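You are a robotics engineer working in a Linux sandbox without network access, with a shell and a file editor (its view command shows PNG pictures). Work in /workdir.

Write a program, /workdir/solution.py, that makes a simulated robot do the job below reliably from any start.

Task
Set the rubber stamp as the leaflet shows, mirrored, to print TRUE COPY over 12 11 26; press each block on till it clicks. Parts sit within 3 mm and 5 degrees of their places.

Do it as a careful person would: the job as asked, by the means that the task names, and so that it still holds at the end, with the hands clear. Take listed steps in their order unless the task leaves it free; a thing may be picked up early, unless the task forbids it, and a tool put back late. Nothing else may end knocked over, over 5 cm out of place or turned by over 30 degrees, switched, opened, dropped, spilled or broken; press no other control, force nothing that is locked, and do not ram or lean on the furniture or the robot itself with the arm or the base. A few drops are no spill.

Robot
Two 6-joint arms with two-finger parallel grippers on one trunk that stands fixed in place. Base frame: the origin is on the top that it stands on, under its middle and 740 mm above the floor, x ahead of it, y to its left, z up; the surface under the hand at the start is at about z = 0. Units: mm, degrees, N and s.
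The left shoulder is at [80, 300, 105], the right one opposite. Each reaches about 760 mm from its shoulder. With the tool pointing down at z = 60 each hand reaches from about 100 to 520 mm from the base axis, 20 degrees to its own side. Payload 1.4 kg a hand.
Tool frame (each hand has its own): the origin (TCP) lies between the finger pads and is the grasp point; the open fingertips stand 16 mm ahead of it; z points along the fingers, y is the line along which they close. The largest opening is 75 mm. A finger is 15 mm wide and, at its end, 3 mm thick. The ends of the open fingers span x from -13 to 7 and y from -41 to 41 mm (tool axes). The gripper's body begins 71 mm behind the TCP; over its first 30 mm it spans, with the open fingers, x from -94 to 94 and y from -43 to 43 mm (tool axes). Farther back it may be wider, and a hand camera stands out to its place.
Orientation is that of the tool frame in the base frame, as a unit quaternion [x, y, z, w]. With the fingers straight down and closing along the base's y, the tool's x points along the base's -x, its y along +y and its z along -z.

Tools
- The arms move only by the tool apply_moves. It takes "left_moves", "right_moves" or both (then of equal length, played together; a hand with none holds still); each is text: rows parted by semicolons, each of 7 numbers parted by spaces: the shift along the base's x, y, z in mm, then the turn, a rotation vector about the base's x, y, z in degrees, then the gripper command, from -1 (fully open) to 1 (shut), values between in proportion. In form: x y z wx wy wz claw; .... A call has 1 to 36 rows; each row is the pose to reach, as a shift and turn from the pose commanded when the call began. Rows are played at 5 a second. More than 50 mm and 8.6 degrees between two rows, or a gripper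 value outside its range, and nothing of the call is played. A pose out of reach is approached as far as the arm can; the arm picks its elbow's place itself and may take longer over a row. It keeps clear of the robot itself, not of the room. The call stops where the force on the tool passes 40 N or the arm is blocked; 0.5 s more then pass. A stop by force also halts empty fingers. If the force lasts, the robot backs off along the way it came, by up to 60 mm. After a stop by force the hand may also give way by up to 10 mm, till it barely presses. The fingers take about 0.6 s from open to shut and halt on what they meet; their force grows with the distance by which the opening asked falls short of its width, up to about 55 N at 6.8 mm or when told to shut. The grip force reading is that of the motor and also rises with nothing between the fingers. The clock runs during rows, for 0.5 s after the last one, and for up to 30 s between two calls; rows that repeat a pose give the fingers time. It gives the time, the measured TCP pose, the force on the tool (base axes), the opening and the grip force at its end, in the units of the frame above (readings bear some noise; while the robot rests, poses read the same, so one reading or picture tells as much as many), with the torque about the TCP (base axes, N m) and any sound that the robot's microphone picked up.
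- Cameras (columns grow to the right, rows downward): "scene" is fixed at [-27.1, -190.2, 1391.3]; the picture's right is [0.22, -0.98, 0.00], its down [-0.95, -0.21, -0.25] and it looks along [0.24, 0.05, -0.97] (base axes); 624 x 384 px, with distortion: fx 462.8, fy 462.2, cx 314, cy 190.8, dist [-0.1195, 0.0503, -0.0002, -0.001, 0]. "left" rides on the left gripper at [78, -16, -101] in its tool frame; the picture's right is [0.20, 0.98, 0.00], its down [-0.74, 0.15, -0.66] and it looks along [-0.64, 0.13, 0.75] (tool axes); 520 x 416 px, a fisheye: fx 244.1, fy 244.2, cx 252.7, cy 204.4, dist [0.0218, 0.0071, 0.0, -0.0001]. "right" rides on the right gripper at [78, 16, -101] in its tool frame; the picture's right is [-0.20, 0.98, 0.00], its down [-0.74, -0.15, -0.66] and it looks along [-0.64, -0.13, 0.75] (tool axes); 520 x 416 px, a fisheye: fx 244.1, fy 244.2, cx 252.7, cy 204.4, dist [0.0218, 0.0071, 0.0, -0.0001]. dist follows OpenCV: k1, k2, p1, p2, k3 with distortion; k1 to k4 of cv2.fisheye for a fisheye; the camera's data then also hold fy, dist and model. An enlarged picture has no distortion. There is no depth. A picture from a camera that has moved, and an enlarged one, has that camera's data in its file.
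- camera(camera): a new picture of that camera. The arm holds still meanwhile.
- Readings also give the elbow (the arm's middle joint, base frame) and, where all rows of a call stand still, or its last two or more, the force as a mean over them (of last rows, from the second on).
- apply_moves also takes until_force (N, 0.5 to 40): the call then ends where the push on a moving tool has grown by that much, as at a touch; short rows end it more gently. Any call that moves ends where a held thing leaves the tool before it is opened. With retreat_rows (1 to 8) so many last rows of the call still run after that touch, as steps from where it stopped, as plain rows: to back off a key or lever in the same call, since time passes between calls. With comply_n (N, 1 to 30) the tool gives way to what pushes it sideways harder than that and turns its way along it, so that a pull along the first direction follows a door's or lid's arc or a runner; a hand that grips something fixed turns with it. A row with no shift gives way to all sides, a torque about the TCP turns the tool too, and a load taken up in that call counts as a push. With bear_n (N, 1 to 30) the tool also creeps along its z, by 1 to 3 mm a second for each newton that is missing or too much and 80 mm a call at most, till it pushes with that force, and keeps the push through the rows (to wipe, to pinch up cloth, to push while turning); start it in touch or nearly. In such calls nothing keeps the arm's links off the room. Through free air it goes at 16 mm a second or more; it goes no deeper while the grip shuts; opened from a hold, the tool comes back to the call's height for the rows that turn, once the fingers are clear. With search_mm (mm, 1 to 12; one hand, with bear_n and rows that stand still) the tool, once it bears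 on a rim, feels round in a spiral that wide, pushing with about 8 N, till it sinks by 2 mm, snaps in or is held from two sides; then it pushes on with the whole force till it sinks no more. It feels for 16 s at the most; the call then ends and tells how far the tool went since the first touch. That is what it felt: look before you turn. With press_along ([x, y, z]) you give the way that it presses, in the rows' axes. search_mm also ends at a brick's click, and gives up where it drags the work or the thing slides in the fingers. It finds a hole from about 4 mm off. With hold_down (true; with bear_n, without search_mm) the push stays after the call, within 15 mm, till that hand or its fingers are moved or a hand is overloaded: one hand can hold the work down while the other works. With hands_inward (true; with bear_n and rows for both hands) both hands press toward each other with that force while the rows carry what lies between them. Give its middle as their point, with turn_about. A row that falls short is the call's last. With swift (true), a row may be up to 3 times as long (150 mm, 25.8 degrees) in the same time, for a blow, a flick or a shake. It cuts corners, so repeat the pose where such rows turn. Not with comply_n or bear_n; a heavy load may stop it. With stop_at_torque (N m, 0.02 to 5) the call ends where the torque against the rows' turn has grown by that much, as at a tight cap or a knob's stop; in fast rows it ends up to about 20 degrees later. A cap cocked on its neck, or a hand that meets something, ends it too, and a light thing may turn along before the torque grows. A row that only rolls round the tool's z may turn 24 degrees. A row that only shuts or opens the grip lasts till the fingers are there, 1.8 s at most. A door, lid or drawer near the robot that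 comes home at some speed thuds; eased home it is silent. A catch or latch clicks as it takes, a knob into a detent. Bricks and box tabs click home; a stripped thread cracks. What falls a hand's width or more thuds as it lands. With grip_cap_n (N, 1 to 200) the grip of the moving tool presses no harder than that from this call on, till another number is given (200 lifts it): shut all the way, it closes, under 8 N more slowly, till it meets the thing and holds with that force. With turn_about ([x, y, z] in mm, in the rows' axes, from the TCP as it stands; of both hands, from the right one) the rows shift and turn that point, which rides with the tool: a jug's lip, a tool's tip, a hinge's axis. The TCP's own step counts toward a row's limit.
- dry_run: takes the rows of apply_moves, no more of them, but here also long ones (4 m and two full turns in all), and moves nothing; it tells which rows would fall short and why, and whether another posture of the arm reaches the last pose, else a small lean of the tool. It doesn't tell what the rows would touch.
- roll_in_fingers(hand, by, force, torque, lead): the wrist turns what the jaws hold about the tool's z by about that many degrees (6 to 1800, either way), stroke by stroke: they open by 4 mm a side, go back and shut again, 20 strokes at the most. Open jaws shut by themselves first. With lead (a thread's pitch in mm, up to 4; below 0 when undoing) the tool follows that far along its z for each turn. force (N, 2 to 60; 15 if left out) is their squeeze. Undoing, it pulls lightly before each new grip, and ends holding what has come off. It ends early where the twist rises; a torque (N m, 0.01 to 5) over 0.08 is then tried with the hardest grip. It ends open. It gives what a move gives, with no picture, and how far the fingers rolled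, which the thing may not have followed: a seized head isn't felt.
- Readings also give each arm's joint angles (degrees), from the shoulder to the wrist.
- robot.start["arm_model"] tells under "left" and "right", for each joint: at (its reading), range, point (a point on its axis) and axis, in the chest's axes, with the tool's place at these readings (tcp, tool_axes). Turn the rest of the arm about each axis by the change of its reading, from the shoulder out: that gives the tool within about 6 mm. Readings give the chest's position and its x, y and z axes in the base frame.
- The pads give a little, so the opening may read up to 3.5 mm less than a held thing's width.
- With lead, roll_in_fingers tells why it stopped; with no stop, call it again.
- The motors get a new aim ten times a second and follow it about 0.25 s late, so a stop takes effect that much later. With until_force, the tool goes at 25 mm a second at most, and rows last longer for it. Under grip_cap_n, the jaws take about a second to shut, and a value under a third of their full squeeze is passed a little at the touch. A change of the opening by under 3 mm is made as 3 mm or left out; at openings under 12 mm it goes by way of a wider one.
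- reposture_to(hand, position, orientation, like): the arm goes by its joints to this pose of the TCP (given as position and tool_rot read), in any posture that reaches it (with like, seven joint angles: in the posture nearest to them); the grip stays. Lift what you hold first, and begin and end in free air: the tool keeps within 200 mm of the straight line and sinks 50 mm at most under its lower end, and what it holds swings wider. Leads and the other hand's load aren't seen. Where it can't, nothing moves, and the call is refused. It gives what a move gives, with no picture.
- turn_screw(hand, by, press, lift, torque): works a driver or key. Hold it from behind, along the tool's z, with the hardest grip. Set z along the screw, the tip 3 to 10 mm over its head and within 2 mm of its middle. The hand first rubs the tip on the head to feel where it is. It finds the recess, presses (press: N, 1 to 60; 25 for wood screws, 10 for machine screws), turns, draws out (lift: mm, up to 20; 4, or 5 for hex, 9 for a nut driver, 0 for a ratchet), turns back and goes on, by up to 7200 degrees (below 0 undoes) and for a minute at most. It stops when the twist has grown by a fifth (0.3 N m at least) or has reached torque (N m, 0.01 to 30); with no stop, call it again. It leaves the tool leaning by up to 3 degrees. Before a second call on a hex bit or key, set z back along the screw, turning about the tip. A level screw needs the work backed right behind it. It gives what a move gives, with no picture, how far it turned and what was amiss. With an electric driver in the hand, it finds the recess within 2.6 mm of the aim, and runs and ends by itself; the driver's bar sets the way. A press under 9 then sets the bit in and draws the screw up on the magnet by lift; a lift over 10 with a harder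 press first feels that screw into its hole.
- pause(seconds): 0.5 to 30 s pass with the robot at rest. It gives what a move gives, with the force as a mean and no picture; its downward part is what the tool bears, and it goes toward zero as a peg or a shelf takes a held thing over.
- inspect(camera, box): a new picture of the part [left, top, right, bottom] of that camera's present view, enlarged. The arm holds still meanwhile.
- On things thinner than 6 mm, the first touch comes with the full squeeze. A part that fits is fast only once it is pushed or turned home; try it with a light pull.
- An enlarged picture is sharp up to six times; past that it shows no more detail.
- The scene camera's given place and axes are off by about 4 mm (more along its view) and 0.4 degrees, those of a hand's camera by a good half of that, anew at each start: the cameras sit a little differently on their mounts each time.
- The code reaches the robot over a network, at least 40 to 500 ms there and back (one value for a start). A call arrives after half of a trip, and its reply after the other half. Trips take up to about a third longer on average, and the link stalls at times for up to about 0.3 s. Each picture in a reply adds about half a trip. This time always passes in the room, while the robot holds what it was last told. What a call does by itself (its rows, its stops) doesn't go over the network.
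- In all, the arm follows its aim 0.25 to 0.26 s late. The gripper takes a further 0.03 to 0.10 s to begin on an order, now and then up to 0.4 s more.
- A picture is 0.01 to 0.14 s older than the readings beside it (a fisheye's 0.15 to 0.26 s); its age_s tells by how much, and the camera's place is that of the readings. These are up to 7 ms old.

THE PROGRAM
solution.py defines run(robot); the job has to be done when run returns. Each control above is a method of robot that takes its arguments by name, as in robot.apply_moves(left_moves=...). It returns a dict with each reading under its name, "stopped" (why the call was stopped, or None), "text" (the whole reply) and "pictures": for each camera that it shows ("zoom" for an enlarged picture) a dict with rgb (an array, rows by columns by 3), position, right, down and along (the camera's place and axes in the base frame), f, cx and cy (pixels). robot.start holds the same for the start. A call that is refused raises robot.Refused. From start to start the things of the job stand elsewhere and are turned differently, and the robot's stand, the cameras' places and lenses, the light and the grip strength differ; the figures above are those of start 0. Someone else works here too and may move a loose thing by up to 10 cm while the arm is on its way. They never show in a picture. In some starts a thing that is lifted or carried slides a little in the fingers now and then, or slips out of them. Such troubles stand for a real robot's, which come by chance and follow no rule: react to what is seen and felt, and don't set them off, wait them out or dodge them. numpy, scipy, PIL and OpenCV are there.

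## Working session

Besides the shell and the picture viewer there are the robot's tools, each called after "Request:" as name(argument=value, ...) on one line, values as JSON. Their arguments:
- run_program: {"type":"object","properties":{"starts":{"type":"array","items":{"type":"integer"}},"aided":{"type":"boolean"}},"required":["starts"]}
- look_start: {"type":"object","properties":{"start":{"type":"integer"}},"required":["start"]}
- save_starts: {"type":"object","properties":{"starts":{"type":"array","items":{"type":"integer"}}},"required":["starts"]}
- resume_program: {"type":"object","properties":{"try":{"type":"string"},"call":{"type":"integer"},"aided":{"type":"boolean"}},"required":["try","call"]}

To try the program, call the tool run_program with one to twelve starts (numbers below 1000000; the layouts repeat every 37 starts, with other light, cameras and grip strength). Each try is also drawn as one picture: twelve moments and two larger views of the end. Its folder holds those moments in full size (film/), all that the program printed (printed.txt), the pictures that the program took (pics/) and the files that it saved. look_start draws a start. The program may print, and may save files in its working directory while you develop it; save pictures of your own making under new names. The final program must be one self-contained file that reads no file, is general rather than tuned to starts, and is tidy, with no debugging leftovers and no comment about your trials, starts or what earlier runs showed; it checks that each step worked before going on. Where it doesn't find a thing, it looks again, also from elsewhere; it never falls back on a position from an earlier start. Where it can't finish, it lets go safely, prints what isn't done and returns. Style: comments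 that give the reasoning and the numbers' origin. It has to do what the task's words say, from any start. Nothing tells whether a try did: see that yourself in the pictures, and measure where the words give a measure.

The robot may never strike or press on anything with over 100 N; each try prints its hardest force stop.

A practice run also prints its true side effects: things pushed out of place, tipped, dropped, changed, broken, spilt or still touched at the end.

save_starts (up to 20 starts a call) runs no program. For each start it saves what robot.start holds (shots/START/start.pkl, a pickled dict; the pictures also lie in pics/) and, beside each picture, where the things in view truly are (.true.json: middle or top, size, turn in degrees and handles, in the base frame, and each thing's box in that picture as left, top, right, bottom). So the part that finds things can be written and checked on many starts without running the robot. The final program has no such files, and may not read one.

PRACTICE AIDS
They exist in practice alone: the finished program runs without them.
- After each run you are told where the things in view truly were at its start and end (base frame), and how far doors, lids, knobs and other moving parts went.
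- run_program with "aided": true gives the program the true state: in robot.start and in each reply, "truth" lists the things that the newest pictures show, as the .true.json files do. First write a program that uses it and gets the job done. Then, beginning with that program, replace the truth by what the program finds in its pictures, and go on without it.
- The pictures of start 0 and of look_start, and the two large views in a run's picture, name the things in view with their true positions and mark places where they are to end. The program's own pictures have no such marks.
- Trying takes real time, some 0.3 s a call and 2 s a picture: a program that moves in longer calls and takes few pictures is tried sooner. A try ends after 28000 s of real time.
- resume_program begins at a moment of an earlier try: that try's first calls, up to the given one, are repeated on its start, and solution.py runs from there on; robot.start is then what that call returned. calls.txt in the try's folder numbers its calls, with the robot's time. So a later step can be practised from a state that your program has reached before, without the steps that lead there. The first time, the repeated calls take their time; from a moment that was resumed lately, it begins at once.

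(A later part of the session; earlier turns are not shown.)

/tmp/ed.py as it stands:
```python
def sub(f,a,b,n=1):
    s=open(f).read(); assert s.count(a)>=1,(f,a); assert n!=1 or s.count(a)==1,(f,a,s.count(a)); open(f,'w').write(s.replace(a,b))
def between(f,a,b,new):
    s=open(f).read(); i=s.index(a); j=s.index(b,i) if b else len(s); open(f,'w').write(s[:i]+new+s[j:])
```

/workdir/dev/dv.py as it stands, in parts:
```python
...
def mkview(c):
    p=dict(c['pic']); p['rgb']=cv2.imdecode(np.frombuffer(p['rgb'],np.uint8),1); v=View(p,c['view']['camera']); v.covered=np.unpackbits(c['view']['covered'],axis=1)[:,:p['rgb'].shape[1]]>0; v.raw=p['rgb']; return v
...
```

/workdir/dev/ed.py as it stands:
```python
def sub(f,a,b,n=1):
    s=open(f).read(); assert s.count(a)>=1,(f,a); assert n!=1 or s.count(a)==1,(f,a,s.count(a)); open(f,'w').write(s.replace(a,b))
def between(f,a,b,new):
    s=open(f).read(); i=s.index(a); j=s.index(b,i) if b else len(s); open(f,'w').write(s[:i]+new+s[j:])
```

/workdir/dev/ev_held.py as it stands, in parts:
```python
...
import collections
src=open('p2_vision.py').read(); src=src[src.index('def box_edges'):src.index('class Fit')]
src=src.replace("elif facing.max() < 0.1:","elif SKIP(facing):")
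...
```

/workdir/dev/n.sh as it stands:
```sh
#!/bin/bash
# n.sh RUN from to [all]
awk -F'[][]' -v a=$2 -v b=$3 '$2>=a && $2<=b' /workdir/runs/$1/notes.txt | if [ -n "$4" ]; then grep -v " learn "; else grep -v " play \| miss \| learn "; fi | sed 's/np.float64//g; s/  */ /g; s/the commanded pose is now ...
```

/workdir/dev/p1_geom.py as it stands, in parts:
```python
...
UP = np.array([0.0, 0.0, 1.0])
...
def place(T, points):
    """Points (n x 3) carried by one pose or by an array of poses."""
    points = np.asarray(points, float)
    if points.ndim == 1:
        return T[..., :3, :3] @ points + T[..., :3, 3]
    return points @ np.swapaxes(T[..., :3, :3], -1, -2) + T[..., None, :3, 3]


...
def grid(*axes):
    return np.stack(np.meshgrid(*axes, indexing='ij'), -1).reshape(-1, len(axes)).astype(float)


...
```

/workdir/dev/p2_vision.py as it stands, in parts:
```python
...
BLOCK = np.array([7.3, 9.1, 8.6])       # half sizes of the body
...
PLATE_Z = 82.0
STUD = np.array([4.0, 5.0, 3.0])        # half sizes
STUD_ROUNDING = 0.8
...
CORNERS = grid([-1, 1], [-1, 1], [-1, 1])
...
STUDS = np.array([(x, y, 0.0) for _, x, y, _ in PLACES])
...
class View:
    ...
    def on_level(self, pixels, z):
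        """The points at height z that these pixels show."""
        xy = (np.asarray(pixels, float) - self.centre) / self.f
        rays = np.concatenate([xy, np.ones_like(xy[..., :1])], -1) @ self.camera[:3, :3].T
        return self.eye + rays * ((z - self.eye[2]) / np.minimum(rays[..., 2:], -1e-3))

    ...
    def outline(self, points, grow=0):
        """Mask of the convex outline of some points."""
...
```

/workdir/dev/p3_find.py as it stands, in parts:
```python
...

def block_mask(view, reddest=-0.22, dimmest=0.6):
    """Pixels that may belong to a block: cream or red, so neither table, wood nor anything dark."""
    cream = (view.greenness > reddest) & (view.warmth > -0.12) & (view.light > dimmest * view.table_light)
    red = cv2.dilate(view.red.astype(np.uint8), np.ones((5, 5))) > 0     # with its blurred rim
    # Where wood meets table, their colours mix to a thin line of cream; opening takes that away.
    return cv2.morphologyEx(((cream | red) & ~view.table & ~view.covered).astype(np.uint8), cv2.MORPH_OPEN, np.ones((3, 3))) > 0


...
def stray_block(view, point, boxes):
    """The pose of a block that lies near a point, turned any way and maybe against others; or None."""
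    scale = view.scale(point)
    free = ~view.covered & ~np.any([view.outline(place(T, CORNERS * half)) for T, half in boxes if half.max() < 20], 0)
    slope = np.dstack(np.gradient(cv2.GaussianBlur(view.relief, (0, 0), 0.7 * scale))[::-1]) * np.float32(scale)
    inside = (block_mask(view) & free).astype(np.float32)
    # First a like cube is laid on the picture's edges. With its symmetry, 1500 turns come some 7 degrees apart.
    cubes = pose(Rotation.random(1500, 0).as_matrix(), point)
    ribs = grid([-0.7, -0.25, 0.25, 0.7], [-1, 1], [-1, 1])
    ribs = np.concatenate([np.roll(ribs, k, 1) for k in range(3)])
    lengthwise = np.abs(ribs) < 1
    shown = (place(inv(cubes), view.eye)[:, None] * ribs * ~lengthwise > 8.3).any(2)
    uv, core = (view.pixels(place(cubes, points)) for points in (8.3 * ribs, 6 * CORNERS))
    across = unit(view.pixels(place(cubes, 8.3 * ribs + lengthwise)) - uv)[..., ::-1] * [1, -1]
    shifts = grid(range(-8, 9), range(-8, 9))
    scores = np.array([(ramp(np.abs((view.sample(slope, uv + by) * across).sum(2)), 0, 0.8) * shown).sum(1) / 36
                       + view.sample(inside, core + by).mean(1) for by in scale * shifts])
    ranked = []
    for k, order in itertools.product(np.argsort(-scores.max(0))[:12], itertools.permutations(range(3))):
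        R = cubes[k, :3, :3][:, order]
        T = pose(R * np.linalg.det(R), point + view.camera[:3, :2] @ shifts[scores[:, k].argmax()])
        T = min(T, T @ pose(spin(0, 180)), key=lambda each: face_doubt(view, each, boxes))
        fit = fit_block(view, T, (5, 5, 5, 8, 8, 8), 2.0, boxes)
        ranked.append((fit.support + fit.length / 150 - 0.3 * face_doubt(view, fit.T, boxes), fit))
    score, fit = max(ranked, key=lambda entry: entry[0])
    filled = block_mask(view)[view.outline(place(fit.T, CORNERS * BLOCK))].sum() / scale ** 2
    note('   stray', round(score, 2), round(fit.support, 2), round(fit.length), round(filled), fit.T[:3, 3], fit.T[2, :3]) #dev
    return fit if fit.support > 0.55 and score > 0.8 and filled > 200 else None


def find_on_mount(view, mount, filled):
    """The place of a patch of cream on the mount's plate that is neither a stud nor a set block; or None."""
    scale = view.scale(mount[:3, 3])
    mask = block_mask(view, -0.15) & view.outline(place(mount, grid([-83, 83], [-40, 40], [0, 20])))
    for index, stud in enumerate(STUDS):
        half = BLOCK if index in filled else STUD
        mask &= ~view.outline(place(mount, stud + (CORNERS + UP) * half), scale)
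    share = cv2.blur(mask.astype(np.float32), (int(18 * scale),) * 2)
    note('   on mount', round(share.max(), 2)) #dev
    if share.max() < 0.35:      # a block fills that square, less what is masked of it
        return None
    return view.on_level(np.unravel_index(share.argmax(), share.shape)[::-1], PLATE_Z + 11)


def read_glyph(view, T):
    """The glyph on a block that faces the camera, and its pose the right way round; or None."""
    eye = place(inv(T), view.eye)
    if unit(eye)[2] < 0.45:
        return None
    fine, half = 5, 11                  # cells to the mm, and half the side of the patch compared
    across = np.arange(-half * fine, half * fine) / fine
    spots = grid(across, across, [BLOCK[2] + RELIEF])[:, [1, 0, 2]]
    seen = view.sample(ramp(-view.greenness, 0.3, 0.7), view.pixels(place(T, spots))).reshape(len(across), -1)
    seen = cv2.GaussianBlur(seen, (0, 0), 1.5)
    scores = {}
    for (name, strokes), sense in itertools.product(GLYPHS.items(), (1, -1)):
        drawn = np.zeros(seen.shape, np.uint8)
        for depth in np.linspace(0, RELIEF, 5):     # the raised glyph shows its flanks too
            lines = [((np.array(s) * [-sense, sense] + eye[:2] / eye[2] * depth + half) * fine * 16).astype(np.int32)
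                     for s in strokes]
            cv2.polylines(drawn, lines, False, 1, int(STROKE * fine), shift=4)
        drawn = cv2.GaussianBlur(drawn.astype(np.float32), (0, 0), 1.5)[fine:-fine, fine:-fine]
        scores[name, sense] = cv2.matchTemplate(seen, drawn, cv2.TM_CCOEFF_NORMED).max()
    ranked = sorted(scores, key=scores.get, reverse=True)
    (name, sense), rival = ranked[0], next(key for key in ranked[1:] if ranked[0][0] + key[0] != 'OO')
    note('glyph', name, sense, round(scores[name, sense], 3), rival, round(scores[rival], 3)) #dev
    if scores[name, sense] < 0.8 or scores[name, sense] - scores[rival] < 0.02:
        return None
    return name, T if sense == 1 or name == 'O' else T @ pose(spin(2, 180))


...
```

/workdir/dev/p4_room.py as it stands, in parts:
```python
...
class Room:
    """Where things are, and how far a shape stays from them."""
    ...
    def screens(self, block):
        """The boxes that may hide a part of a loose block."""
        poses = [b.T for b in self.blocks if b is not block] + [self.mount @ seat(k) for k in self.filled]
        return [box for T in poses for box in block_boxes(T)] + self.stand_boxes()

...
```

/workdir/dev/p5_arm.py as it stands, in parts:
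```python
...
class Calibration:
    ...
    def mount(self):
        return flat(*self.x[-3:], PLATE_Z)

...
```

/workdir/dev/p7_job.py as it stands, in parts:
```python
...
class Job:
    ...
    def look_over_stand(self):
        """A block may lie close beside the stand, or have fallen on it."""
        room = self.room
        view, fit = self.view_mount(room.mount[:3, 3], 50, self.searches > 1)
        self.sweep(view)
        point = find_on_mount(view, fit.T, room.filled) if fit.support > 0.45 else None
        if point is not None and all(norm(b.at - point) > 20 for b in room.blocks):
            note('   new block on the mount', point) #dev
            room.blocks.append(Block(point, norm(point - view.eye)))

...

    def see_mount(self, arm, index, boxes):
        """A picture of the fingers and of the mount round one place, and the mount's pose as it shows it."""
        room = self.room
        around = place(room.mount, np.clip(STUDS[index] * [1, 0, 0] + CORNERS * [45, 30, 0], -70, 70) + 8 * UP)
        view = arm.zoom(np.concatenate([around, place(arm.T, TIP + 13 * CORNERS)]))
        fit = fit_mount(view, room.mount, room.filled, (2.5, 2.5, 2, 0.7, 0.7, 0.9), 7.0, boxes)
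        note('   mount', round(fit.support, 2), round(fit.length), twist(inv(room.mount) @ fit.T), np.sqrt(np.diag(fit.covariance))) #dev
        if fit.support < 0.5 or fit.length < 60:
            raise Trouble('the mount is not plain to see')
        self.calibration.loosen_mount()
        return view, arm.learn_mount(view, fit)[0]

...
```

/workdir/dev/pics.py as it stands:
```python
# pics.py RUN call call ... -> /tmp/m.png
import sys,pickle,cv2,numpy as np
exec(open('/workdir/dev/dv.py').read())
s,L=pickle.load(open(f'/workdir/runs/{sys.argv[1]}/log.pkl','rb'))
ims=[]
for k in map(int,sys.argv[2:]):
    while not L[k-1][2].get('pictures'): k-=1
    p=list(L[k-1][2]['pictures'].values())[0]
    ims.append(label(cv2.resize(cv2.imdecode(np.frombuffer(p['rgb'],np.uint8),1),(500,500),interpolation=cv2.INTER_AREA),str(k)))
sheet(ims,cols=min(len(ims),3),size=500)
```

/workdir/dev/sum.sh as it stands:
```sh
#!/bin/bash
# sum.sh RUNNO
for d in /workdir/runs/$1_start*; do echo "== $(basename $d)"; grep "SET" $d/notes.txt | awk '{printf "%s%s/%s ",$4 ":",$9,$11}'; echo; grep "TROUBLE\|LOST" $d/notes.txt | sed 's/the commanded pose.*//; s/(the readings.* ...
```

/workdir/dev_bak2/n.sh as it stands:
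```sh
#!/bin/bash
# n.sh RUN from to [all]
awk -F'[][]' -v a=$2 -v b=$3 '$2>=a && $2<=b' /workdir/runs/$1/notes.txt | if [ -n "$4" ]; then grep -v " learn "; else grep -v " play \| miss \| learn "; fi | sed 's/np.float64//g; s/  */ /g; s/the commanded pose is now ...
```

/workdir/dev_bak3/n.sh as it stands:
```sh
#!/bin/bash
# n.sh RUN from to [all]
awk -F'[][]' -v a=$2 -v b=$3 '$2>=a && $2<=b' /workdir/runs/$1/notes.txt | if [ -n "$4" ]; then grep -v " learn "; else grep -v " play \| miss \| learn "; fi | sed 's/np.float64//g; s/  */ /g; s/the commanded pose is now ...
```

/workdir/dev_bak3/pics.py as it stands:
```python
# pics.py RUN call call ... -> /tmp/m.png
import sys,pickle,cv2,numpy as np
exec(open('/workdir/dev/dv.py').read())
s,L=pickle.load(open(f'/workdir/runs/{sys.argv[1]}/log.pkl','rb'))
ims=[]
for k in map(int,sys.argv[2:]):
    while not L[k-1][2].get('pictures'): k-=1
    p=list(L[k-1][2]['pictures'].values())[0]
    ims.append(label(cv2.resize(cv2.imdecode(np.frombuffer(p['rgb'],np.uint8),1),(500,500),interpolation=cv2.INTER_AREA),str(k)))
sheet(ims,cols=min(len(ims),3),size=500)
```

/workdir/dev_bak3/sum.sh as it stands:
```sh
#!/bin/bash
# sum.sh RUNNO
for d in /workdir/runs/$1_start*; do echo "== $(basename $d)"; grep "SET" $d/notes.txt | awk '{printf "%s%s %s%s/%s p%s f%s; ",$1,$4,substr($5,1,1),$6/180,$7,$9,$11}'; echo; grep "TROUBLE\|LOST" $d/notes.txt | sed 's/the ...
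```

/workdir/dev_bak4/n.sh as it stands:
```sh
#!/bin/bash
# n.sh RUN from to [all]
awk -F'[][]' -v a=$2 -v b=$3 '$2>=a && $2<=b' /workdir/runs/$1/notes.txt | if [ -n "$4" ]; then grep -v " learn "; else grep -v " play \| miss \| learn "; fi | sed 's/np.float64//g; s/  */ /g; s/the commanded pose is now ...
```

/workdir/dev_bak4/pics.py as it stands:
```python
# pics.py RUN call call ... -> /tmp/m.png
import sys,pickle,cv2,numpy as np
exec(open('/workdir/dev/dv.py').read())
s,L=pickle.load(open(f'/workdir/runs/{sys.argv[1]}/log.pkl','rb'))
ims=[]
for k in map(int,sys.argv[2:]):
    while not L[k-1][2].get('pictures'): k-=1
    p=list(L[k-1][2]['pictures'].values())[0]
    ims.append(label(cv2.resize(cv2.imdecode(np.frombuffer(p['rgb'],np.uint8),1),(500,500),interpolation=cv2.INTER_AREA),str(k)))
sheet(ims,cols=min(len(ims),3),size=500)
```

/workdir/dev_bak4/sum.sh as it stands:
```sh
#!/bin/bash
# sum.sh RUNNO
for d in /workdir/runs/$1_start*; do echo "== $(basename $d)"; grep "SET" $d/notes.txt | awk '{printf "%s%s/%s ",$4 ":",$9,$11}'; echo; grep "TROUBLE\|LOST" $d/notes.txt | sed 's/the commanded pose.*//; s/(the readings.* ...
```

View /tmp/m.png

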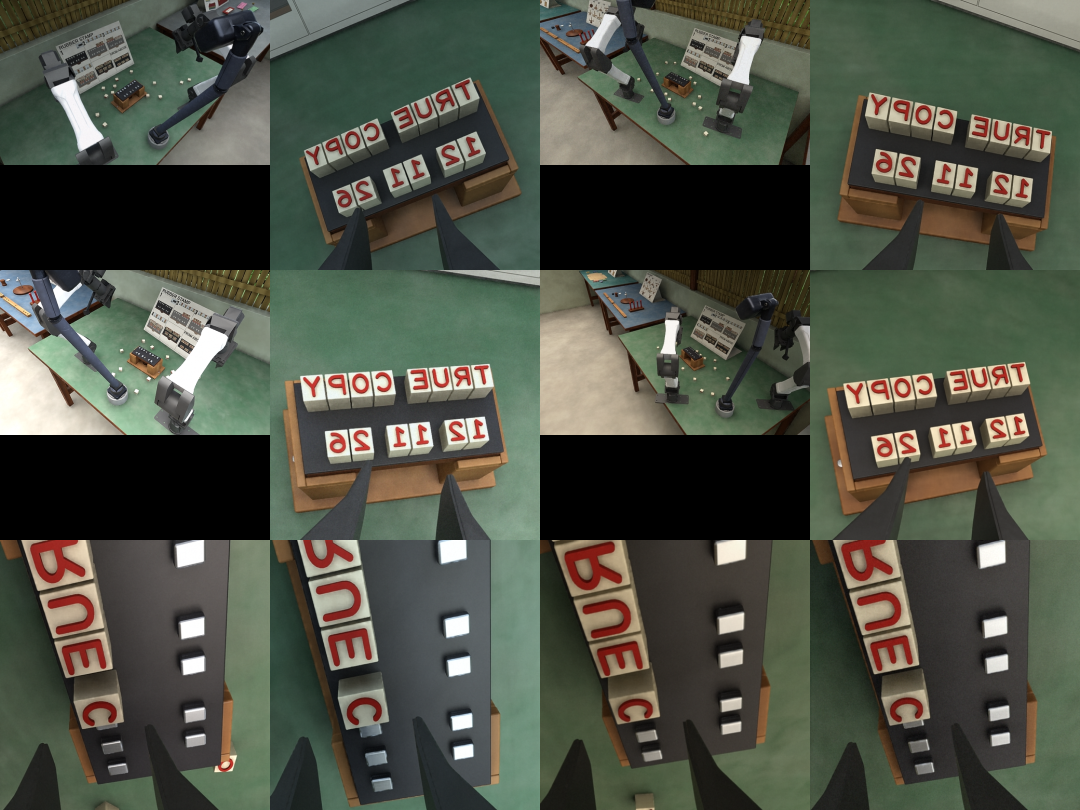

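```bash
cd /workdir/dev; cat > /tmp/a.py <<'EOF'
exec(open('ed.py').read())
f='p3_find.py'
sub(f,"    mask = block_mask(view, -0.15) & view","    mask = block_mask(view, -0.15, SHEEN) & view")
sub(f,"    inside = (block_mask(view) & free).astype(np.float32)\n","    inside = np.float32(free) * block_mask(view) * np.where(block_mask(view, dimmest=SHEEN) | (point[2] < PLATE_Z), 1, 0.4)\n")
sub(f,"def block_mask(view,","def block_mask(view,")
sub('p2_vision.py',"STUD = np","SHEEN = 1.35                            # it shines, but less than so many times as bright as the table\nSTUD = np")
sub(f,"share.max() < 0.35","share.max() < 0.25")
exec(open('dv.py').read())
note=lambda *a:print(a[1],end=' ')
for r in ('021_start2','021_start5','021_start12','021_start21','021_start0','021_start6'):
  for c in [c for c in pickle.load(open(f'/tmp/cap_{r}.pkl','rb')) if c['kind']=='see_mount' and not c['boxes']]: find_on_mount(mkview(c),c['T'],c['filled'])
  print()
EOF
python3 - < /tmp/a.py
```

```text
0.36 0.42 0.02 0.17 0.13 0.0 0.0 0.0 0.28 0.04 0.0 0.0 0.0 0.58 
0.0 0.0 0.0 0.0 0.0 0.86 0.76 0.48 0.0 0.0 0.0 0.0 0.72 0.23 
0.0 0.02 0.0 0.0 0.0 0.0 0.04 0.11 0.0 0.0 0.0 0.0 0.28 0.0 
0.51 0.0 0.0 0.0 0.0 0.45 0.28 0.38 0.54 0.38 0.0 0.0 0.32 0.04 
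0.02 0.15 0.14 0.11 0.12 0.01 0.0 0.01 0.0 0.0 0.0 0.1 0.0 0.0 
0.16 0.14 0.12 0.0 0.13 0.12 0.12 0.0 0.0 0.0 0.0 0.0 0.03 0.13 
```

```bash
cd /workdir/dev; cat > /tmp/a.py <<'EOF'
exec(open('ed.py').read())
f='p3_find.py'
between(f,"def find_on_mount(","def read_glyph(",'''def find_on_mount(view, mount, filled, boxes):
    """The place of a loose block on the mount: a cream patch that is no stud or set block, and fits. Or None."""
    scale = view.scale(mount[:3, 3])
    mask = block_mask(view, -0.15, SHEEN) & view.outline(place(mount, grid([-80, 80], [-38, 38], [0, 18])))
    for index, stud in enumerate(STUDS):
        mask &= ~view.outline(place(mount, stud + (CORNERS + UP) * (BLOCK if index in filled else STUD)), scale)
    share = cv2.GaussianBlur(mask.astype(np.float32), (0, 0), 6 * scale)
    for _ in range(3):
        note('   on mount', round(share.max(), 2)) #dev
        if share.max() < 0.25:      # a block gives 0.7, less what is masked of it
            break
        pixel = np.unravel_index(share.argmax(), share.shape)[::-1]
        point = view.on_level(pixel, PLATE_Z + 11)
        if stray_block(view, point, boxes):
            return point
        cv2.circle(share, np.array(pixel).tolist(), int(20 * scale), 0, -1)
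    return None


''')
sub('p7_job.py',"find_on_mount(view, fit.T, room.filled)","find_on_mount(view, fit.T, room.filled, room.screens(None))")
sub(f,"    free = ~view.covered & ~np.any([view.outline(place(T, CORNERS * half)) for T, half in boxes if half.max() < 20], 0)\n",
"    free = ~np.any([view.covered] + [view.outline(place(T, CORNERS * half)) for T, half in boxes if half is BLOCK], 0)\n")
exec(open('dv.py').read())
note=lambda *a:print(*a[1:5],end='; ') if a[1]>0.25 else 0
for r in ('021_start2','021_start5','021_start21'):
  for c in [c for c in pickle.load(open(f'/tmp/cap_{r}.pkl','rb')) if c['kind']=='see_mount' and not c['boxes']]:
    R=Room(); R.mount=c['T']; R.filled=c['filled']
    if find_on_mount(mkview(c),c['T'],c['filled'],R.screens(None)) is not None: print('FOUND',end=' ')
  print()
EOF
python3 - < /tmp/a.py; ./build.sh dev exp_drop.py
```

```text
0.35; 0.86 0.94 34 43; 0.35; 0.96 0.95 47 35; 0.26; 0.76 0.85 31 30; 0.36; 0.87 0.94 35 49; 
0.4; 0.94 0.93 46 67; 0.27; 0.87 0.94 35 96; 0.26; 0.88 0.88 44 85; 0.27; 0.93 0.9 51 72; 0.47; 0.87 0.94 35 54; 
0.35; 0.87 0.94 35 53; 0.4; 0.84 0.91 35 54; 0.3; 0.83 0.89 36 52; 0.27; 
2383 ../solution.py
```

Request:
run_program(starts=[1,3,8,9,11,13])

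```text
start 1: the program ran to its end; ended at 2125 s after 1192 calls; force stops 0; side effects: none; picture: runs/024_start1/film.png
truly, at the start (base frame, mm): letter t block middle [433.0, -390.0, 7.0], turned 158.0 degrees; letter r block middle [373.0, -221.0, 7.0], turned 40.0 degrees; letter u block middle [140.0, 121.0, 7.0], turned -9.0 degrees; letter e block middle [163.0, -78.0, 7.0], turned 124.0 degrees; letter c block middle [191.0, -446.0, 7.0], turned 54.0 degrees; letter o block middle [225.0, 44.0, 7.0], turned -42.0 degrees; letter p block middle [266.0, -316.0, 7.0], turned 101.0 degrees; letter y block middle [323.0, 92.0, 7.0], turned 45.0 degrees; figure one block middle [440.0, -22.0, 7.0], turned -138.0 degrees; figure two block middle [208.0, -127.0, 7.0], turned 171.0 degrees; figure one block middle [421.0, -110.0, 7.0], turned -99.0 degrees; figure one block middle [288.0, -412.0, 7.0], turned 56.0 degrees; figure two block middle [313.0, -269.0, 7.0], turned -105.0 degrees; figure six block middle [380.0, -124.0, 7.0], turned -151.0 degrees; leaflet middle [593.0, -257.0, 133.0], turned -90.0 degrees; stamp mount middle [296.0, -129.0, 51.0], turned -95.0 degrees
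truly, at the end (base frame, mm): letter t block middle [310.0, -191.0, 91.0], turned -95.0 degrees; letter r block middle [279.0, -148.0, 91.0], turned 84.0 degrees; letter e block middle [200.0, -78.0, 9.0], turned -100.0 degrees; letter c block middle [192.0, -444.0, 9.0], turned 100.0 degrees; letter o block middle [222.0, 28.0, 9.0], turned -179.0 degrees; letter p block middle [261.0, -317.0, 9.0], turned -133.0 degrees; letter y block middle [293.0, 73.0, 9.0], turned -150.0 degrees; figure one block middle [424.0, -53.0, 9.0], turned -78.0 degrees; figure two block middle [173.0, -151.0, 9.0], turned -86.0 degrees; figure one block middle [398.0, -129.0, 9.0], turned -85.0 degrees; figure one block middle [299.0, -372.0, 9.0], turned 125.0 degrees; figure two block middle [269.0, -294.0, 7.0], turned 23.0 degrees; figure six block middle [397.0, -183.0, 9.0], turned -90.0 degrees; stamp mount middle [296.0, -129.0, 51.0], turned -95.0 degrees; leaflet middle [593.0, -257.0, 133.0], turned -90.0 degrees
Not done: a block cannot be looked at. Still to set: R U E C O P Y 1 2 1 1 2 6
calls 1192 real s 3160 cpu 133

start 3: the program ran to its end; ended at 1396 s after 722 calls; force stops 0; side effects: none; picture: runs/024_start3/film.png
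truly, at the start (base frame, mm): letter t block middle [197.0, -175.0, 7.0], turned -149.0 degrees; letter r block middle [433.0, 195.0, 7.0], turned -36.0 degrees; letter u block middle [386.0, 416.0, 7.0], turned -30.0 degrees; letter e block middle [442.0, -168.0, 7.0], turned -163.0 degrees; letter c block middle [413.0, 115.0, 7.0], turned -41.0 degrees; letter o block middle [177.0, 377.0, 7.0], turned 127.0 degrees; letter p block middle [437.0, 64.0, 7.0], turned -154.0 degrees; letter y block middle [480.0, 480.0, 7.0], turned 150.0 degrees; figure one block middle [240.0, 281.0, 7.0], turned 135.0 degrees; figure two block middle [175.0, 151.0, 7.0], turned -22.0 degrees; figure one block middle [348.0, 328.0, 7.0], turned 49.0 degrees; figure one block middle [342.0, -228.0, 7.0], turned 131.0 degrees; figure two block middle [219.0, 110.0, 7.0], turned 83.0 degrees; figure six block middle [326.0, 481.0, 7.0], turned -128.0 degrees; stamp mount middle [326.0, 134.0, 51.0], turned -97.0 degrees; leaflet middle [619.0, 104.0, 133.0], turned -104.0 degrees
truly, at the end (base frame, mm): letter t block middle [338.0, 71.0, 91.0], turned -96.0 degrees; letter r block middle [340.0, 87.0, 91.0], turned -97.0 degrees; letter u block middle [342.0, 103.0, 91.0], turned -97.0 degrees; letter e block middle [344.0, 119.0, 91.0], turned -98.0 degrees; letter c block middle [347.0, 144.0, 91.0], turned -98.0 degrees; letter o block middle [349.0, 160.0, 91.0], turned 83.0 degrees; letter p block middle [307.0, -39.0, 9.0], turned -48.0 degrees; letter y block middle [480.0, 480.0, 7.0], turned 150.0 degrees; figure one block middle [274.0, 331.0, 9.0], turned 89.0 degrees; figure two block middle [226.0, 182.0, 9.0], turned 81.0 degrees; figure one block middle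 [343.0, 337.0, 9.0], turned 108.0 degrees; figure one block middle [342.0, -225.0, 9.0], turned 100.0 degrees; figure two block middle [217.0, 113.0, 9.0], turned 99.0 degrees; figure six block middle [326.0, 481.0, 7.0], turned -128.0 degrees; stamp mount middle [325.0, 134.0, 51.0], turned -97.0 degrees
Not done: end of experiment, missing 0. Still to set: P Y 1 2 1 1 2 6
calls 722 real s 2251 cpu 102

start 8: the program ran to its end; ended at 1145 s after 610 calls; force stops 0; side effects: none; picture: runs/024_start8/film.png
truly, at the start (base frame, mm): letter t block middle [204.0, -34.0, 7.0], turned -158.0 degrees; letter r block middle [178.0, 200.0, 7.0], turned 77.0 degrees; letter u block middle [364.0, 306.0, 7.0], turned 51.0 degrees; letter e block middle [178.0, -215.0, 7.0], turned 177.0 degrees; letter c block middle [455.0, 49.0, 7.0], turned -115.0 degrees; letter o block middle [140.0, 122.0, 7.0], turned -158.0 degrees; letter p block middle [396.0, 45.0, 7.0], turned 78.0 degrees; letter y block middle [412.0, 286.0, 7.0], turned 87.0 degrees; figure one block middle [217.0, 6.0, 7.0], turned -57.0 degrees; figure two block middle [490.0, 207.0, 7.0], turned -179.0 degrees; figure one block middle [365.0, -84.0, 7.0], turned -7.0 degrees; figure one block middle [491.0, -193.0, 7.0], turned 5.0 degrees; figure two block middle [350.0, 428.0, 7.0], turned 58.0 degrees; figure six block middle [445.0, 350.0, 7.0], turned 150.0 degrees; stamp mount middle [323.0, 92.0, 51.0], turned -97.0 degrees; leaflet middle [632.0, 45.0, 133.0], turned -103.0 degrees
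truly, at the end (base frame, mm): letter t block middle [335.0, 29.0, 91.0], turned -97.0 degrees; letter r block middle [337.0, 45.0, 91.0], turned -97.0 degrees; letter u block middle [339.0, 61.0, 91.0], turned -97.0 degrees; letter e block middle [341.0, 77.0, 91.0], turned -97.0 degrees; letter c block middle [344.0, 102.0, 91.0], turned -98.0 degrees; letter o block middle [346.0, 118.0, 91.0], turned 83.0 degrees; letter p block middle [348.0, 256.0, 9.0], turned 80.0 degrees; letter y block middle [425.0, 282.0, 9.0], turned 89.0 degrees; figure one block middle [202.0, -28.0, 9.0], turned -54.0 degrees; figure two block middle [447.0, 213.0, 9.0], turned -103.0 degrees; figure one block middle [326.0, -77.0, 9.0], turned -151.0 degrees; figure one block middle [363.0, -146.0, 9.0], turned 92.0 degrees; figure two block middle [350.0, 428.0, 7.0], turned 58.0 degrees; figure six block middle [445.0, 350.0, 7.0], turned 150.0 degrees; stamp mount middle [323.0, 92.0, 51.0], turned -97.0 degrees
Not done: end of experiment, missing 0. Still to set: P Y 1 2 1 1 2 6
calls 610 real s 1835 cpu 80

start 9: the program ran to its end; ended at 1386 s after 693 calls; force stops 0; side effects: none; picture: runs/024_start9/film.png
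truly, at the start (base frame, mm): letter t block middle [370.0, -247.0, 7.0], turned 48.0 degrees; letter r block middle [414.0, 81.0, 7.0], turned 88.0 degrees; letter u block middle [325.0, 55.0, 7.0], turned -102.0 degrees; letter e block middle [257.0, 31.0, 7.0], turned 146.0 degrees; letter c block middle [499.0, -200.0, 7.0], turned -119.0 degrees; letter o block middle [149.0, 14.0, 7.0], turned 138.0 degrees; letter p block middle [313.0, -280.0, 7.0], turned 128.0 degrees; letter y block middle [168.0, -224.0, 7.0], turned -12.0 degrees; figure one block middle [489.0, -89.0, 7.0], turned -152.0 degrees; figure two block middle [272.0, 199.0, 7.0], turned 11.0 degrees; figure one block middle [399.0, -292.0, 7.0], turned 73.0 degrees; figure one block middle [335.0, -327.0, 7.0], turned 153.0 degrees; figure two block middle [392.0, -84.0, 7.0], turned 16.0 degrees; figure six block middle [223.0, -245.0, 7.0], turned 52.0 degrees; stamp mount middle [296.0, -143.0, 51.0], turned -77.0 degrees; leaflet middle [613.0, -18.0, 133.0], turned -78.0 degrees
truly, at the end (base frame, mm): letter t block middle [329.0, -198.0, 91.0], turned -76.0 degrees; letter r block middle [325.0, -182.0, 91.0], turned -76.0 degrees; letter u block middle [321.0, -167.0, 91.0], turned -76.0 degrees; letter e block middle [318.0, -151.0, 91.0], turned -77.0 degrees; letter c block middle [312.0, -126.0, 91.0], turned -76.0 degrees; letter o block middle [308.0, -111.0, 91.0], turned -76.0 degrees; letter p block middle [275.0, -306.0, 9.0], turned -67.0 degrees; letter y block middle [176.0, -127.0, 9.0], turned -71.0 degrees; figure one block middle [475.0, -109.0, 9.0], turned -92.0 degrees; figure two block middle [272.0, 199.0, 7.0], turned 11.0 degrees; figure one block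 middle [385.0, -231.0, 9.0], turned 68.0 degrees; figure one block middle [324.0, -349.0, 9.0], turned -132.0 degrees; figure two block middle [400.0, -102.0, 9.0], turned -74.0 degrees; figure six block middle [202.0, 73.0, 9.0], turned -125.0 degrees; stamp mount middle [295.0, -143.0, 51.0], turned -77.0 degrees
Not done: end of experiment, missing 0. Still to set: P Y 1 2 1 1 2 6
calls 693 real s 2158 cpu 94

start 11: the program ran to its end; ended at 1383 s after 700 calls; force stops 0; side effects: none; picture: runs/024_start11/film.png
truly, at the start (base frame, mm): letter t block middle [426.0, -167.0, 7.0], turned -77.0 degrees; letter r block middle [310.0, -211.0, 7.0], turned -28.0 degrees; letter u block middle [235.0, 163.0, 7.0], turned 37.0 degrees; letter e block middle [241.0, -311.0, 7.0], turned 73.0 degrees; letter c block middle [184.0, -281.0, 7.0], turned -68.0 degrees; letter o block middle [478.0, 192.0, 7.0], turned -151.0 degrees; letter p block middle [170.0, -213.0, 7.0], turned -90.0 degrees; letter y block middle [376.0, -137.0, 7.0], turned -48.0 degrees; figure one block middle [266.0, -203.0, 7.0], turned 14.0 degrees; figure two block middle [449.0, 71.0, 7.0], turned 177.0 degrees; figure one block middle [420.0, -120.0, 7.0], turned 94.0 degrees; figure one block middle [242.0, -244.0, 7.0], turned -13.0 degrees; figure two block middle [148.0, -117.0, 7.0], turned -141.0 degrees; figure six block middle [370.0, -44.0, 7.0], turned 56.0 degrees; stamp mount middle [274.0, -73.0, 51.0], turned -99.0 degrees; leaflet middle [609.0, -98.0, 133.0], turned -96.0 degrees
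truly, at the end (base frame, mm): letter t block middle [284.0, -137.0, 91.0], turned -99.0 degrees; letter r block middle [287.0, -121.0, 91.0], turned -98.0 degrees; letter u block middle [289.0, -105.0, 91.0], turned -99.0 degrees; letter e block middle [292.0, -89.0, 91.0], turned -99.0 degrees; letter c block middle [296.0, -64.0, 91.0], turned -99.0 degrees; letter o block middle [299.0, -48.0, 91.0], turned 82.0 degrees; letter p block middle [247.0, -370.0, 9.0], turned -152.0 degrees; letter y block middle [372.0, -175.0, 9.0], turned -78.0 degrees; figure one block middle [391.0, -268.0, 9.0], turned 120.0 degrees; figure two block middle [399.0, 47.0, 9.0], turned -65.0 degrees; figure one block middle [471.0, -2.0, 9.0], turned -146.0 degrees; figure one block middle [321.0, -274.0, 9.0], turned -179.0 degrees; figure two block middle [146.0, -121.0, 9.0], turned 175.0 degrees; figure six block middle [343.0, 74.0, 9.0], turned -170.0 degrees; stamp mount middle [274.0, -73.0, 51.0], turned -99.0 degrees
Not done: end of experiment, missing 0. Still to set: P Y 1 2 1 1 2 6
calls 700 real s 2208 cpu 102

start 13: the program ran to its end; ended at 1327 s after 685 calls; force stops 0; side effects: none; picture: runs/024_start13/film.png
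truly, at the start (base frame, mm): letter t block middle [266.0, -323.0, 7.0], turned -132.0 degrees; letter r block middle [363.0, 142.0, 7.0], turned 173.0 degrees; letter u block middle [331.0, 212.0, 7.0], turned 2.0 degrees; letter e block middle [193.0, -54.0, 7.0], turned -129.0 degrees; letter c block middle [113.0, -53.0, 7.0], turned -134.0 degrees; letter o block middle [186.0, 199.0, 7.0], turned -178.0 degrees; letter p block middle [372.0, -207.0, 7.0], turned 126.0 degrees; letter y block middle [390.0, -5.0, 7.0], turned -100.0 degrees; figure one block middle [345.0, -112.0, 7.0], turned 12.0 degrees; figure two block middle [318.0, 254.0, 7.0], turned -3.0 degrees; figure one block middle [261.0, -240.0, 7.0], turned -11.0 degrees; figure one block middle [308.0, -141.0, 7.0], turned -153.0 degrees; figure two block middle [413.0, 185.0, 7.0], turned 172.0 degrees; figure six block middle [446.0, 133.0, 7.0], turned -53.0 degrees; leaflet middle [597.0, 74.0, 133.0], turned -82.0 degrees; stamp mount middle [281.0, 16.0, 51.0], turned -84.0 degrees
truly, at the end (base frame, mm): letter t block middle [307.0, -43.0, 91.0], turned -84.0 degrees; letter r block middle [306.0, -27.0, 91.0], turned -84.0 degrees; letter u block middle [304.0, -11.0, 91.0], turned -84.0 degrees; letter e block middle [302.0, 5.0, 91.0], turned -84.0 degrees; letter c block middle [300.0, 30.0, 91.0], turned -83.0 degrees; letter o block middle [298.0, 46.0, 91.0], turned -84.0 degrees; letter p block middle [445.0, -77.0, 9.0], turned -158.0 degrees; letter y block middle [399.0, -4.0, 9.0], turned -69.0 degrees; figure one block middle [297.0, -139.0, 9.0], turned 70.0 degrees; figure two block middle [318.0, 254.0, 7.0], turned -3.0 degrees; figure one block middle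 [373.0, -250.0, 9.0], turned -17.0 degrees; figure one block middle [298.0, -159.0, 9.0], turned -83.0 degrees; figure two block middle [413.0, 182.0, 9.0], turned -114.0 degrees; figure six block middle [426.0, 75.0, 9.0], turned -68.0 degrees; stamp mount middle [281.0, 16.0, 51.0], turned -84.0 degrees
Not done: end of experiment, missing 0. Still to set: P Y 1 2 1 1 2 6
calls 685 real s 2093 cpu 83
```

```bash
cd /workdir/dev; bash sum.sh 024 | cut -c1-150; grep -h "DROP\|STRAY\|on the mount" ../runs/024_start{1,3,8}/notes.txt | sed 's/  */ /g; s/\(\.[0-9]\)[0-9]/\1/g' | cut -c1-90
```

```text
== 024_start1
T:3/19 
  6x a block is not plain to see @ 53 55 57 59 61 261
  3x dropped on purpose @ 89 199 255
  1x LOST [ 251.59 -329.63   73.76 @ 90
  1x LOST [ 300.   -238.12   76.19 @ 200
  1x LOST [ 301.33 -164.46  165.73 @ 256
  4x how a block lies is not plain @ 351 436 454 519
  1x a block cannot be looked at @ 720
== 024_start11
T:1/19 R:1/19 U:1/23 E:1/19 C:1/19 O:2/14 
  5x dropped on purpose @ 80 140 232 520 637
  1x LOST [ 256.19 -305.67   70.4  @ 81
  1x LOST [ 204.01 -126.92   69.22 @ 141
  1x LOST [ 273.83 -112.54  160.26 @ 233
  4x how a block lies is not plain @ 358 360 378 380
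  1x the block sits badly in the fingers @ 481
  1x LOST [292.39 -80.58 163.07 @ 521
  1x LOST [285.32 -26.72 161.42 @ 638
== 024_start13
T:1/0 R:1/23 U:1/19 E:1/19 C:5/19 O:8/14 
  5x dropped on purpose @ 86 174 322 491 595
  1x LOST [ 362.77 -212.14   72.57 @ 87
  2x how a block lies is not plain @ 141 185
  1x a block has been moved @ 159
  1x LOST [307.6  -92.83  71.47 @ 175
  1x LOST [289.98  -4.59 168.58 @ 323
  2x a block is no longer as it was seen @ 475 606
  1x LOST [291.74  16.82 168.23 @ 492
  1x LOST [288.17  61.81 168.3  @ 596
== 024_start3
T:3/23 R:2/19 U:3/29 E:1/19 C:1/19 O:1/23 
  5x dropped on purpose @ 66 172 343 557 662
  1x LOST [ 328.39 -224.77   70.89 @ 67
  1x LOST [329.39  25.62  74.77 @ 173
  5x a block is not plain to see @ 180 182 184 186 188
  1x LOST [333.39 110.9  160.17 @ 344
  1x LOST [343.61 136.39 163.43 @ 558
  1x the block sits badly in the fingers @ 602
  1x LOST [331.33 182.07 168.52 @ 663
== 024_start8
T:1/23 R:2/19 U:1/14 E:1/23 C:1/19 O:2/19 
  5x dropped on purpose @ 77 128 308 463 539
  1x LOST [ 366.03 -104.6    70.17 @ 78
  1x LOST [336.13 -18.83  70.84 @ 129
  1x LOST [318.56  60.97 167.19 @ 309
  1x LOST [321.45  87.82 157.36 @ 464
  1x LOST [327.45 139.17 166.73 @ 540
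== 024_start9
T:1/19 R:1/19 U:1/19 E:1/23 C:2/23 O:1/19 
  5x dropped on purpose @ 71 129 425 532 625
  1x LOST [ 383.63 -246.3    73.55 @ 72
  1x LOST [222.61 -93.99  72.28 @ 130
  2x how a block lies is not plain @ 308 430
  1x the fingers did not get down round a block @ 396
  1x LOST [ 319.97 -167.    163.92 @ 426
  1x LOST [ 301.43 -145.67  161.15 @ 533
  1x LOST [301.74 -94.41 157.55 @ 626
[37] new block on the mount [ 326.1 -166.7 93. ]
[87] DROP pair [ 260.4 -338.3 30.4] [210.5 -17.4 -51.5]
[197] DROP board [ 304.9 -232.5 30.7] [101.5 18.3 -51.2]
[253] DROP mount [ 301.6 -163.9 116.9] [33.6 8.9 34.9]
[259] new block on the mount [ 335.1 -129.4 93. ]
[64] DROP pair [ 326.2 -224.5 27.6] [355.8 41.0 -54.3]
[170] DROP board [332.2 30.9 29.9] [102.0 17.2 -52.0]
[178] new block on the mount [368.8 185.2 93. ]
[341] DROP mount [333.3 103.7 112.8] [29.9 10.1 30.8]
[555] DROP mount [343.1 133.2 114.1 ] [-0.3 16.9 32.1 ]
[561] new block on the mount [331.9 163.3 93. ]
[565] look left [332.4 161.4 90.2] up [-1. 0. -0.0] STRAY
[660] DROP mount [332.3 179.7 120.1] [-45.8 0.8 38.1]
[666] new block on the mount [333.8 177.7 93. ]
[670] look left [333.2 180.2 90.6] up [ 0.0 -0.0 1. ] STRAY
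[75] DROP pair [ 365.0 -103.2 29.4] [187.5 66.3 -52.5]
[126] DROP board [330.3 -10.5 29.7] [100.3 19.9 -52.2]
[306] DROP mount [317.9 52.8 120.5] [39.9 -0.5 38.5]
[312] new block on the mount [316.4 49.0 93. ]
[316] look left [316.9 51.7 90.1 ] up [-1. -0. 0.0] STRAY
[461] DROP mount [322.5 90.3 111.6] [ 1.6 -0.5 29.6]
[468] new block on the mount [319.6 83.0 93. ]
[473] look left [322.0 87.2 90.8 ] up [ 0.0 -0. 1. ] STRAY
[537] DROP mount [327.7 133.4 119.5] [-41.2 -1.4 37.5]
[543] new block on the mount [326.8 125.6 93. ]
[547] look left [327.0 126.8 89.6] up [1. 0. 0.] STRAY
```

```bash
cd /workdir/dev; bash n.sh 024_start1 36 38 | grep -v "new block \["; bash n.sh 024_start1 253 275; grep "on mount\|stray" ../runs/024_start1/notes.txt | sed 's/  */ /g' | tail -n +16 | head -24; echo; bash n.sh 024_start3 178 180; grep -h "stray\|second" ../runs/024_start{8,9,11,13}/notes.txt | sed 's/  */ /g; s/\(\.[0-9][0-9]\)[0-9]*/\1/g' | cut -c1-100 | head -40;  python3 pics.py 024_start1 37 259
```

```text
[37] on mount 0.42
[37] stray 0.85 0.72 33 214 [ 326.86 -162.02 80.91] [-0.24 -0.51 -0.82]
[37] new block on the mount [ 326.11 -166.71 93. ]
[37] survey left [ 80. -8. 75. 82. 90. -90.] 63.1 missing 4
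[253] DROP mount [ 301.65 -163.98 116.91] [33.62 8.95 34.91]
[255] TROUBLE dropped on purpose
[256] LOST [ 301.33 -164.46 165.73] [34.12 8.67 83.73]
[259] on mount 0.51
[259] stray 0.91 0.61 63 291 [ 341.72 -128.66 80.96] [-0.13 -0.68 0.72]
[259] new block on the mount [ 335.13 -129.48 93. ]
[261] stray 0.34 0.36 36 210 [ 339.64 -120.02 89.21] [-0.46 -0.4 0.79]
[261] TROUBLE a block is not plain to see
[261] survey left [ 60. -8. 75. 82. 90. -90.] 12.9 missing 1
[265] survey left [ 40. -8. 75. 82. 90. -90.] 3.4 missing 1
[267] survey right [-20. 18. 92. 82. 90. 0.] 2.5 missing 1
[270] survey left [-40. -8. 75. 82. 90. 90.] 1.7 missing 1
[273] survey left [80. -8. 75. 82. 90. 0.] 1.6 missing 1

[178] new block [309.76 -38.17 8. ] 380
[178] on mount 0.55
[178] stray 0.94 0.57 54 239 [370.43 185.51 80.27] [-0.67 0.04 -0.75]
[178] new block on the mount [368.87 185.21 93. ]
[180] stray 1.04 0.6 66 118 [354.91 181.55 100.53] [-0.52 0.06 -0.85]
[180] TROUBLE a block is not plain to see
[312] stray 1.43 1.0 109 460 [315.76 51.93 92.99] [-1. -0.01 0.02]
[314] stray 1.52 0.86 99 437 [318.71 52.04 89.84] [-1. 0.01 0.01]
[316] second 0.93 130 [-1.8 -0.26 0.25] [ 0.4 0.03 -0.92] 0.61
[468] stray 1.85 0.97 134 499 [318.83 89.11 94.72] [0.03 0.02 1. ]
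[470] stray 1.76 0.94 123 460 [321.88 87.22 91.77] [0.01 0.01 1. ]
[473] second 1.0 99 [ 0.14 0.06 -0.97] [ 0.4 -0.45 -0.8 ] 2.21
[543] stray 1.53 0.95 87 453 [327.62 125.83 93.31] [-0.99 0.14 -0.06]
[545] stray 1.65 1.0 97 425 [329.12 128.07 88.7 ] [ 1. 0. -0.01]
[547] second 0.97 137 [-2.04 -1.26 0.93] [ 0.4 0.03 -0.91] 1.08
[36] stray 0.83 0.54 44 124 [ 317.53 -134.85 88.04] [ 0.17 0.73 -0.66]
[433] stray 1.45 0.95 81 497 [ 279.91 -126.4 92.44] [ 1. -0.02 0. ]
[435] stray 1.7 0.98 112 429 [ 283.5 -124.62 90.07] [-1. 0. 0.]
[438] second 0.89 121 [-0.39 0.45 -0.73] [ 0.49 0.36 -0.8 ] 0.56
[536] stray 1.6 0.83 117 489 [ 290.45 -142.16 95.7 ] [-1. -0.02 0. ]
[538] stray 1.74 1.0 111 440 [ 293.67 -136.93 90.23] [-1. -0. 0.]
[541] second 0.95 119 [-0.36 -0.36 -1.04] [ 0.38 0.47 -0.79] 1.16
[629] stray 1.5 0.9 90 466 [ 280.99 -108.29 92.54] [ 1. 0.02 -0.06]
[631] stray 1.78 0.96 122 444 [ 282.93 -105.35 90.03] [-1. -0. -0.01]
[634] second 0.89 125 [-0.34 -1.07 -0.7 ] [ 0.1 0.61 -0.79] 1.25
[383] stray 1.53 0.8 109 528 [ 272.63 -114.41 94.24] [-0.03 0.02 1. ]
[385] stray 1.53 0.82 106 470 [ 274.92 -113.44 91.74] [-0.02 0.01 1. ]
[388] second 0.9 111 [-1.29 -0.61 -1.24] [ 0.38 0.45 -0.81] 2.64
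[524] stray 1.57 0.87 123 527 [295.9 -53.01 98.12] [ 0.77 -0.19 -0.61]
[526] stray 1.88 0.97 137 468 [297.41 -54.57 95.46] [ 0.78 -0.2 -0.6 ]
[530] second 1.0 113 [-3.21 0.22 -0.46] [ 0.36 0.06 -0.93] 1.18
[642] stray 0.68 0.58 60 98 [ 228.17 -141.67 99.55] [-0.11 -0.38 -0.92]
[642] stray 1.46 0.79 101 523 [287.25 -12.63 92.81] [0.06 0.02 1. ]
[644] stray 1.52 0.87 98 399 [288.34 -11.38 96.12] [0. 0.02 1. ]
[646] second 1.0 98 [ 1.18 -0.7 -4.55] [ 0.4 -0.07 -0.91] 1.86
[38] stray 0.66 0.45 46 264 [315.9 -61.69 91.19] [ 0.72 0.39 -0.58]
[495] stray 1.64 1.0 96 500 [282.53 -1.95 97.31] [ 1. -0.01 0. ]
[497] stray 1.63 0.99 97 418 [287.76 -3.42 90.69] [-1. 0.01 0. ]
[501] second 0.88 122 [-2.53 -0.2 -0.78] [ 0.41 -0.02 -0.91] 0.37
[599] stray 0.27 0.34 36 370 [262.07 92.87 100.57] [-0.33 0.93 -0.18]
[599] stray 0.47 0.45 48 320 [250.63 91.93 99.85] [-0.4 -0.43 -0.81]
```

View /tmp/m.png

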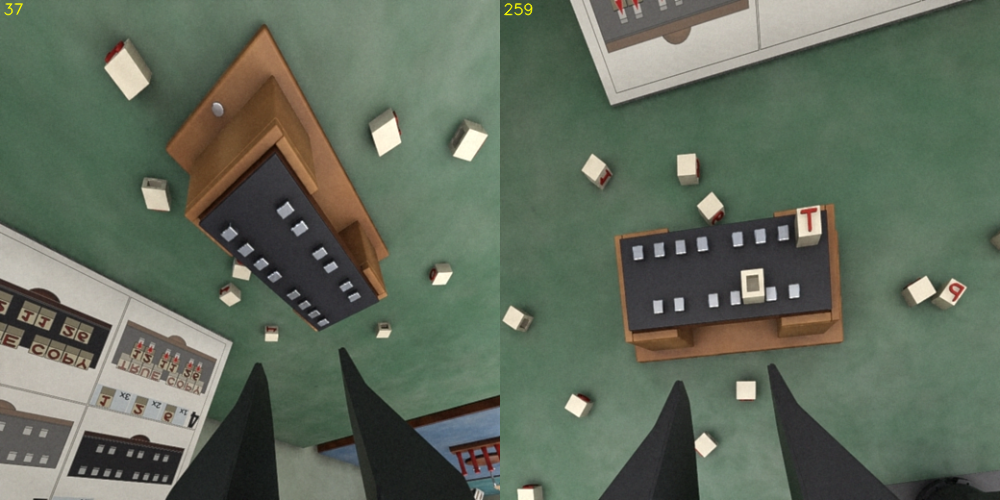

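```bash
cd /workdir/dev; grep "on mount\|stray\|second\|tiles" ../runs/024_start1/notes.txt | sed 's/  */ /g' | cut -c1-60 | tr '\n' ';'; echo; grep -c "survey\|peer" ../runs/024_start1/notes.txt; bash n.sh 024_start1 715 724; echo; grep " put \|look " ../runs/024_start1/notes.txt | tail -12 | sed 's/  */ /g'
```

```text
[37] on mount 0.42;[37] stray 0.85 0.72 33 214 [ 326.86 -162.02 80.91] [-0.24 -;[53] stray 0.68 0.49 38 104 [ 316.58 -166.69 92.98] [ 0.35 0;[55] stray 0.67 0.43 37 98 [ 316.06 -166.39 95.45] [ 0.33 0.;[57] stray 0.6 0.51 45 140 [ 317.72 -171.3 81.62] [ 0.38 0.5;[59] stray 0.8 0.57 34 175 [ 315.09 -165.12 83.25] [-0.22 -0;[61] stray 0.57 0.52 22 156 [ 317.1 -168.54 89.1 ] [-0.1 0.4;[93] on mount 0.09;[205] on mount 0.06;[259] on mount 0.51;[259] stray 0.91 0.61 63 291 [ 341.72 -128.66 80.96] [-0.13 ;[261] stray 0.34 0.36 36 210 [ 339.64 -120.02 89.21] [-0.46 ;[277] scene tiles;[459] scene tiles;[471] scene tiles;[483] scene tiles;[495] scene tiles;[506] scene tiles;[520] scene tiles;[531] scene tiles;[545] scene tiles;[556] scene tiles;[567] scene tiles;[578] scene tiles;[589] scene tiles;[600] scene tiles;[611] scene tiles;[622] scene tiles;[633] scene tiles;[644] scene tiles;[655] scene tiles;[666] scene tiles;[677] scene tiles;[688] scene tiles;[699] scene tiles;[710] scene tiles;[721] scene tiles;[732] scene tiles;[743] scene tiles;[754] scene tiles;[765] scene tiles;[776] scene tiles;[787] scene tiles;[798] scene tiles;[809] scene tiles;[820] scene tiles;[831] scene tiles;[842] scene tiles;[853] scene tiles;[864] scene tiles;[875] scene tiles;[886] scene tiles;[897] scene tiles;[908] scene tiles;[919] scene tiles;[930] scene tiles;[941] scene tiles;[952] scene tiles;[963] scene tiles;[974] scene tiles;[985] scene tiles;[996] scene tiles;[1007] scene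 tiles;[1018] scene tiles;[1029] scene tiles;[1040] scene tiles;[1051] scene tiles;[1062] scene tiles;[1073] scene tiles;[1084] scene tiles;[1095] scene tiles;[1106] scene tiles;[1117] scene tiles;[1128] scene tiles;[1139] scene tiles;[1150] scene tiles;[1161] scene tiles;[1172] scene tiles;[1183] scene tiles;
79
[718] block gone [596.98 46.5 8. ] None
[718] survey left [ 20. -8. 75. 82. 90. -90.] 0.3 missing 1
[720] new block [646.23 -36.32 8. ] 611
[720] TROUBLE a block cannot be looked at
[721] scene tiles
[722] new block [599.27 44.78 8. ] 1233

[369] put 1.14 right lean 12 room 2.5 to [442.04 -23.8 7.3 ] up [ 1. -0. 0.]
[384] look right [439.36 -23.28 8.05] up [ 1. 0. -0.] 
[384] put 0.12 right lean 43 room 4.3 to [425. -50. 10.71] up [0.37 0. 0.93]
[400] look right [423.82 -53.66 9.47] up [ 0.01 -0.01 1. ] 
[403] look left [223.56 42.89 8.39] up [1. 0. 0.01] 
[403] put 1.09 right lean 0 room 4.0 to [223.56 42.89 7.3 ] up [ 1. -0. 0.]
[419] look left [220.75 41.46 7.97] up [ 1. -0. -0.] 
[419] put 0.05 left lean 43 room 4.2 to [225. 25. 10.28] up [ 0.28 -0. 0.96]
[434] look left [222.29 28.53 9.12] up [0.02 0.01 1. ] 
[438] look left [323.19 91.76 6.86] up [ 1. -0. 0.] 
[438] put 0.1 left lean -32 room 3.1 to [300. 75. 10.28] up [ 0.28 -0. 0.96]
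[452] look left [293.63 72.77 9.33] up [-0. -0.01 1. ] 
```

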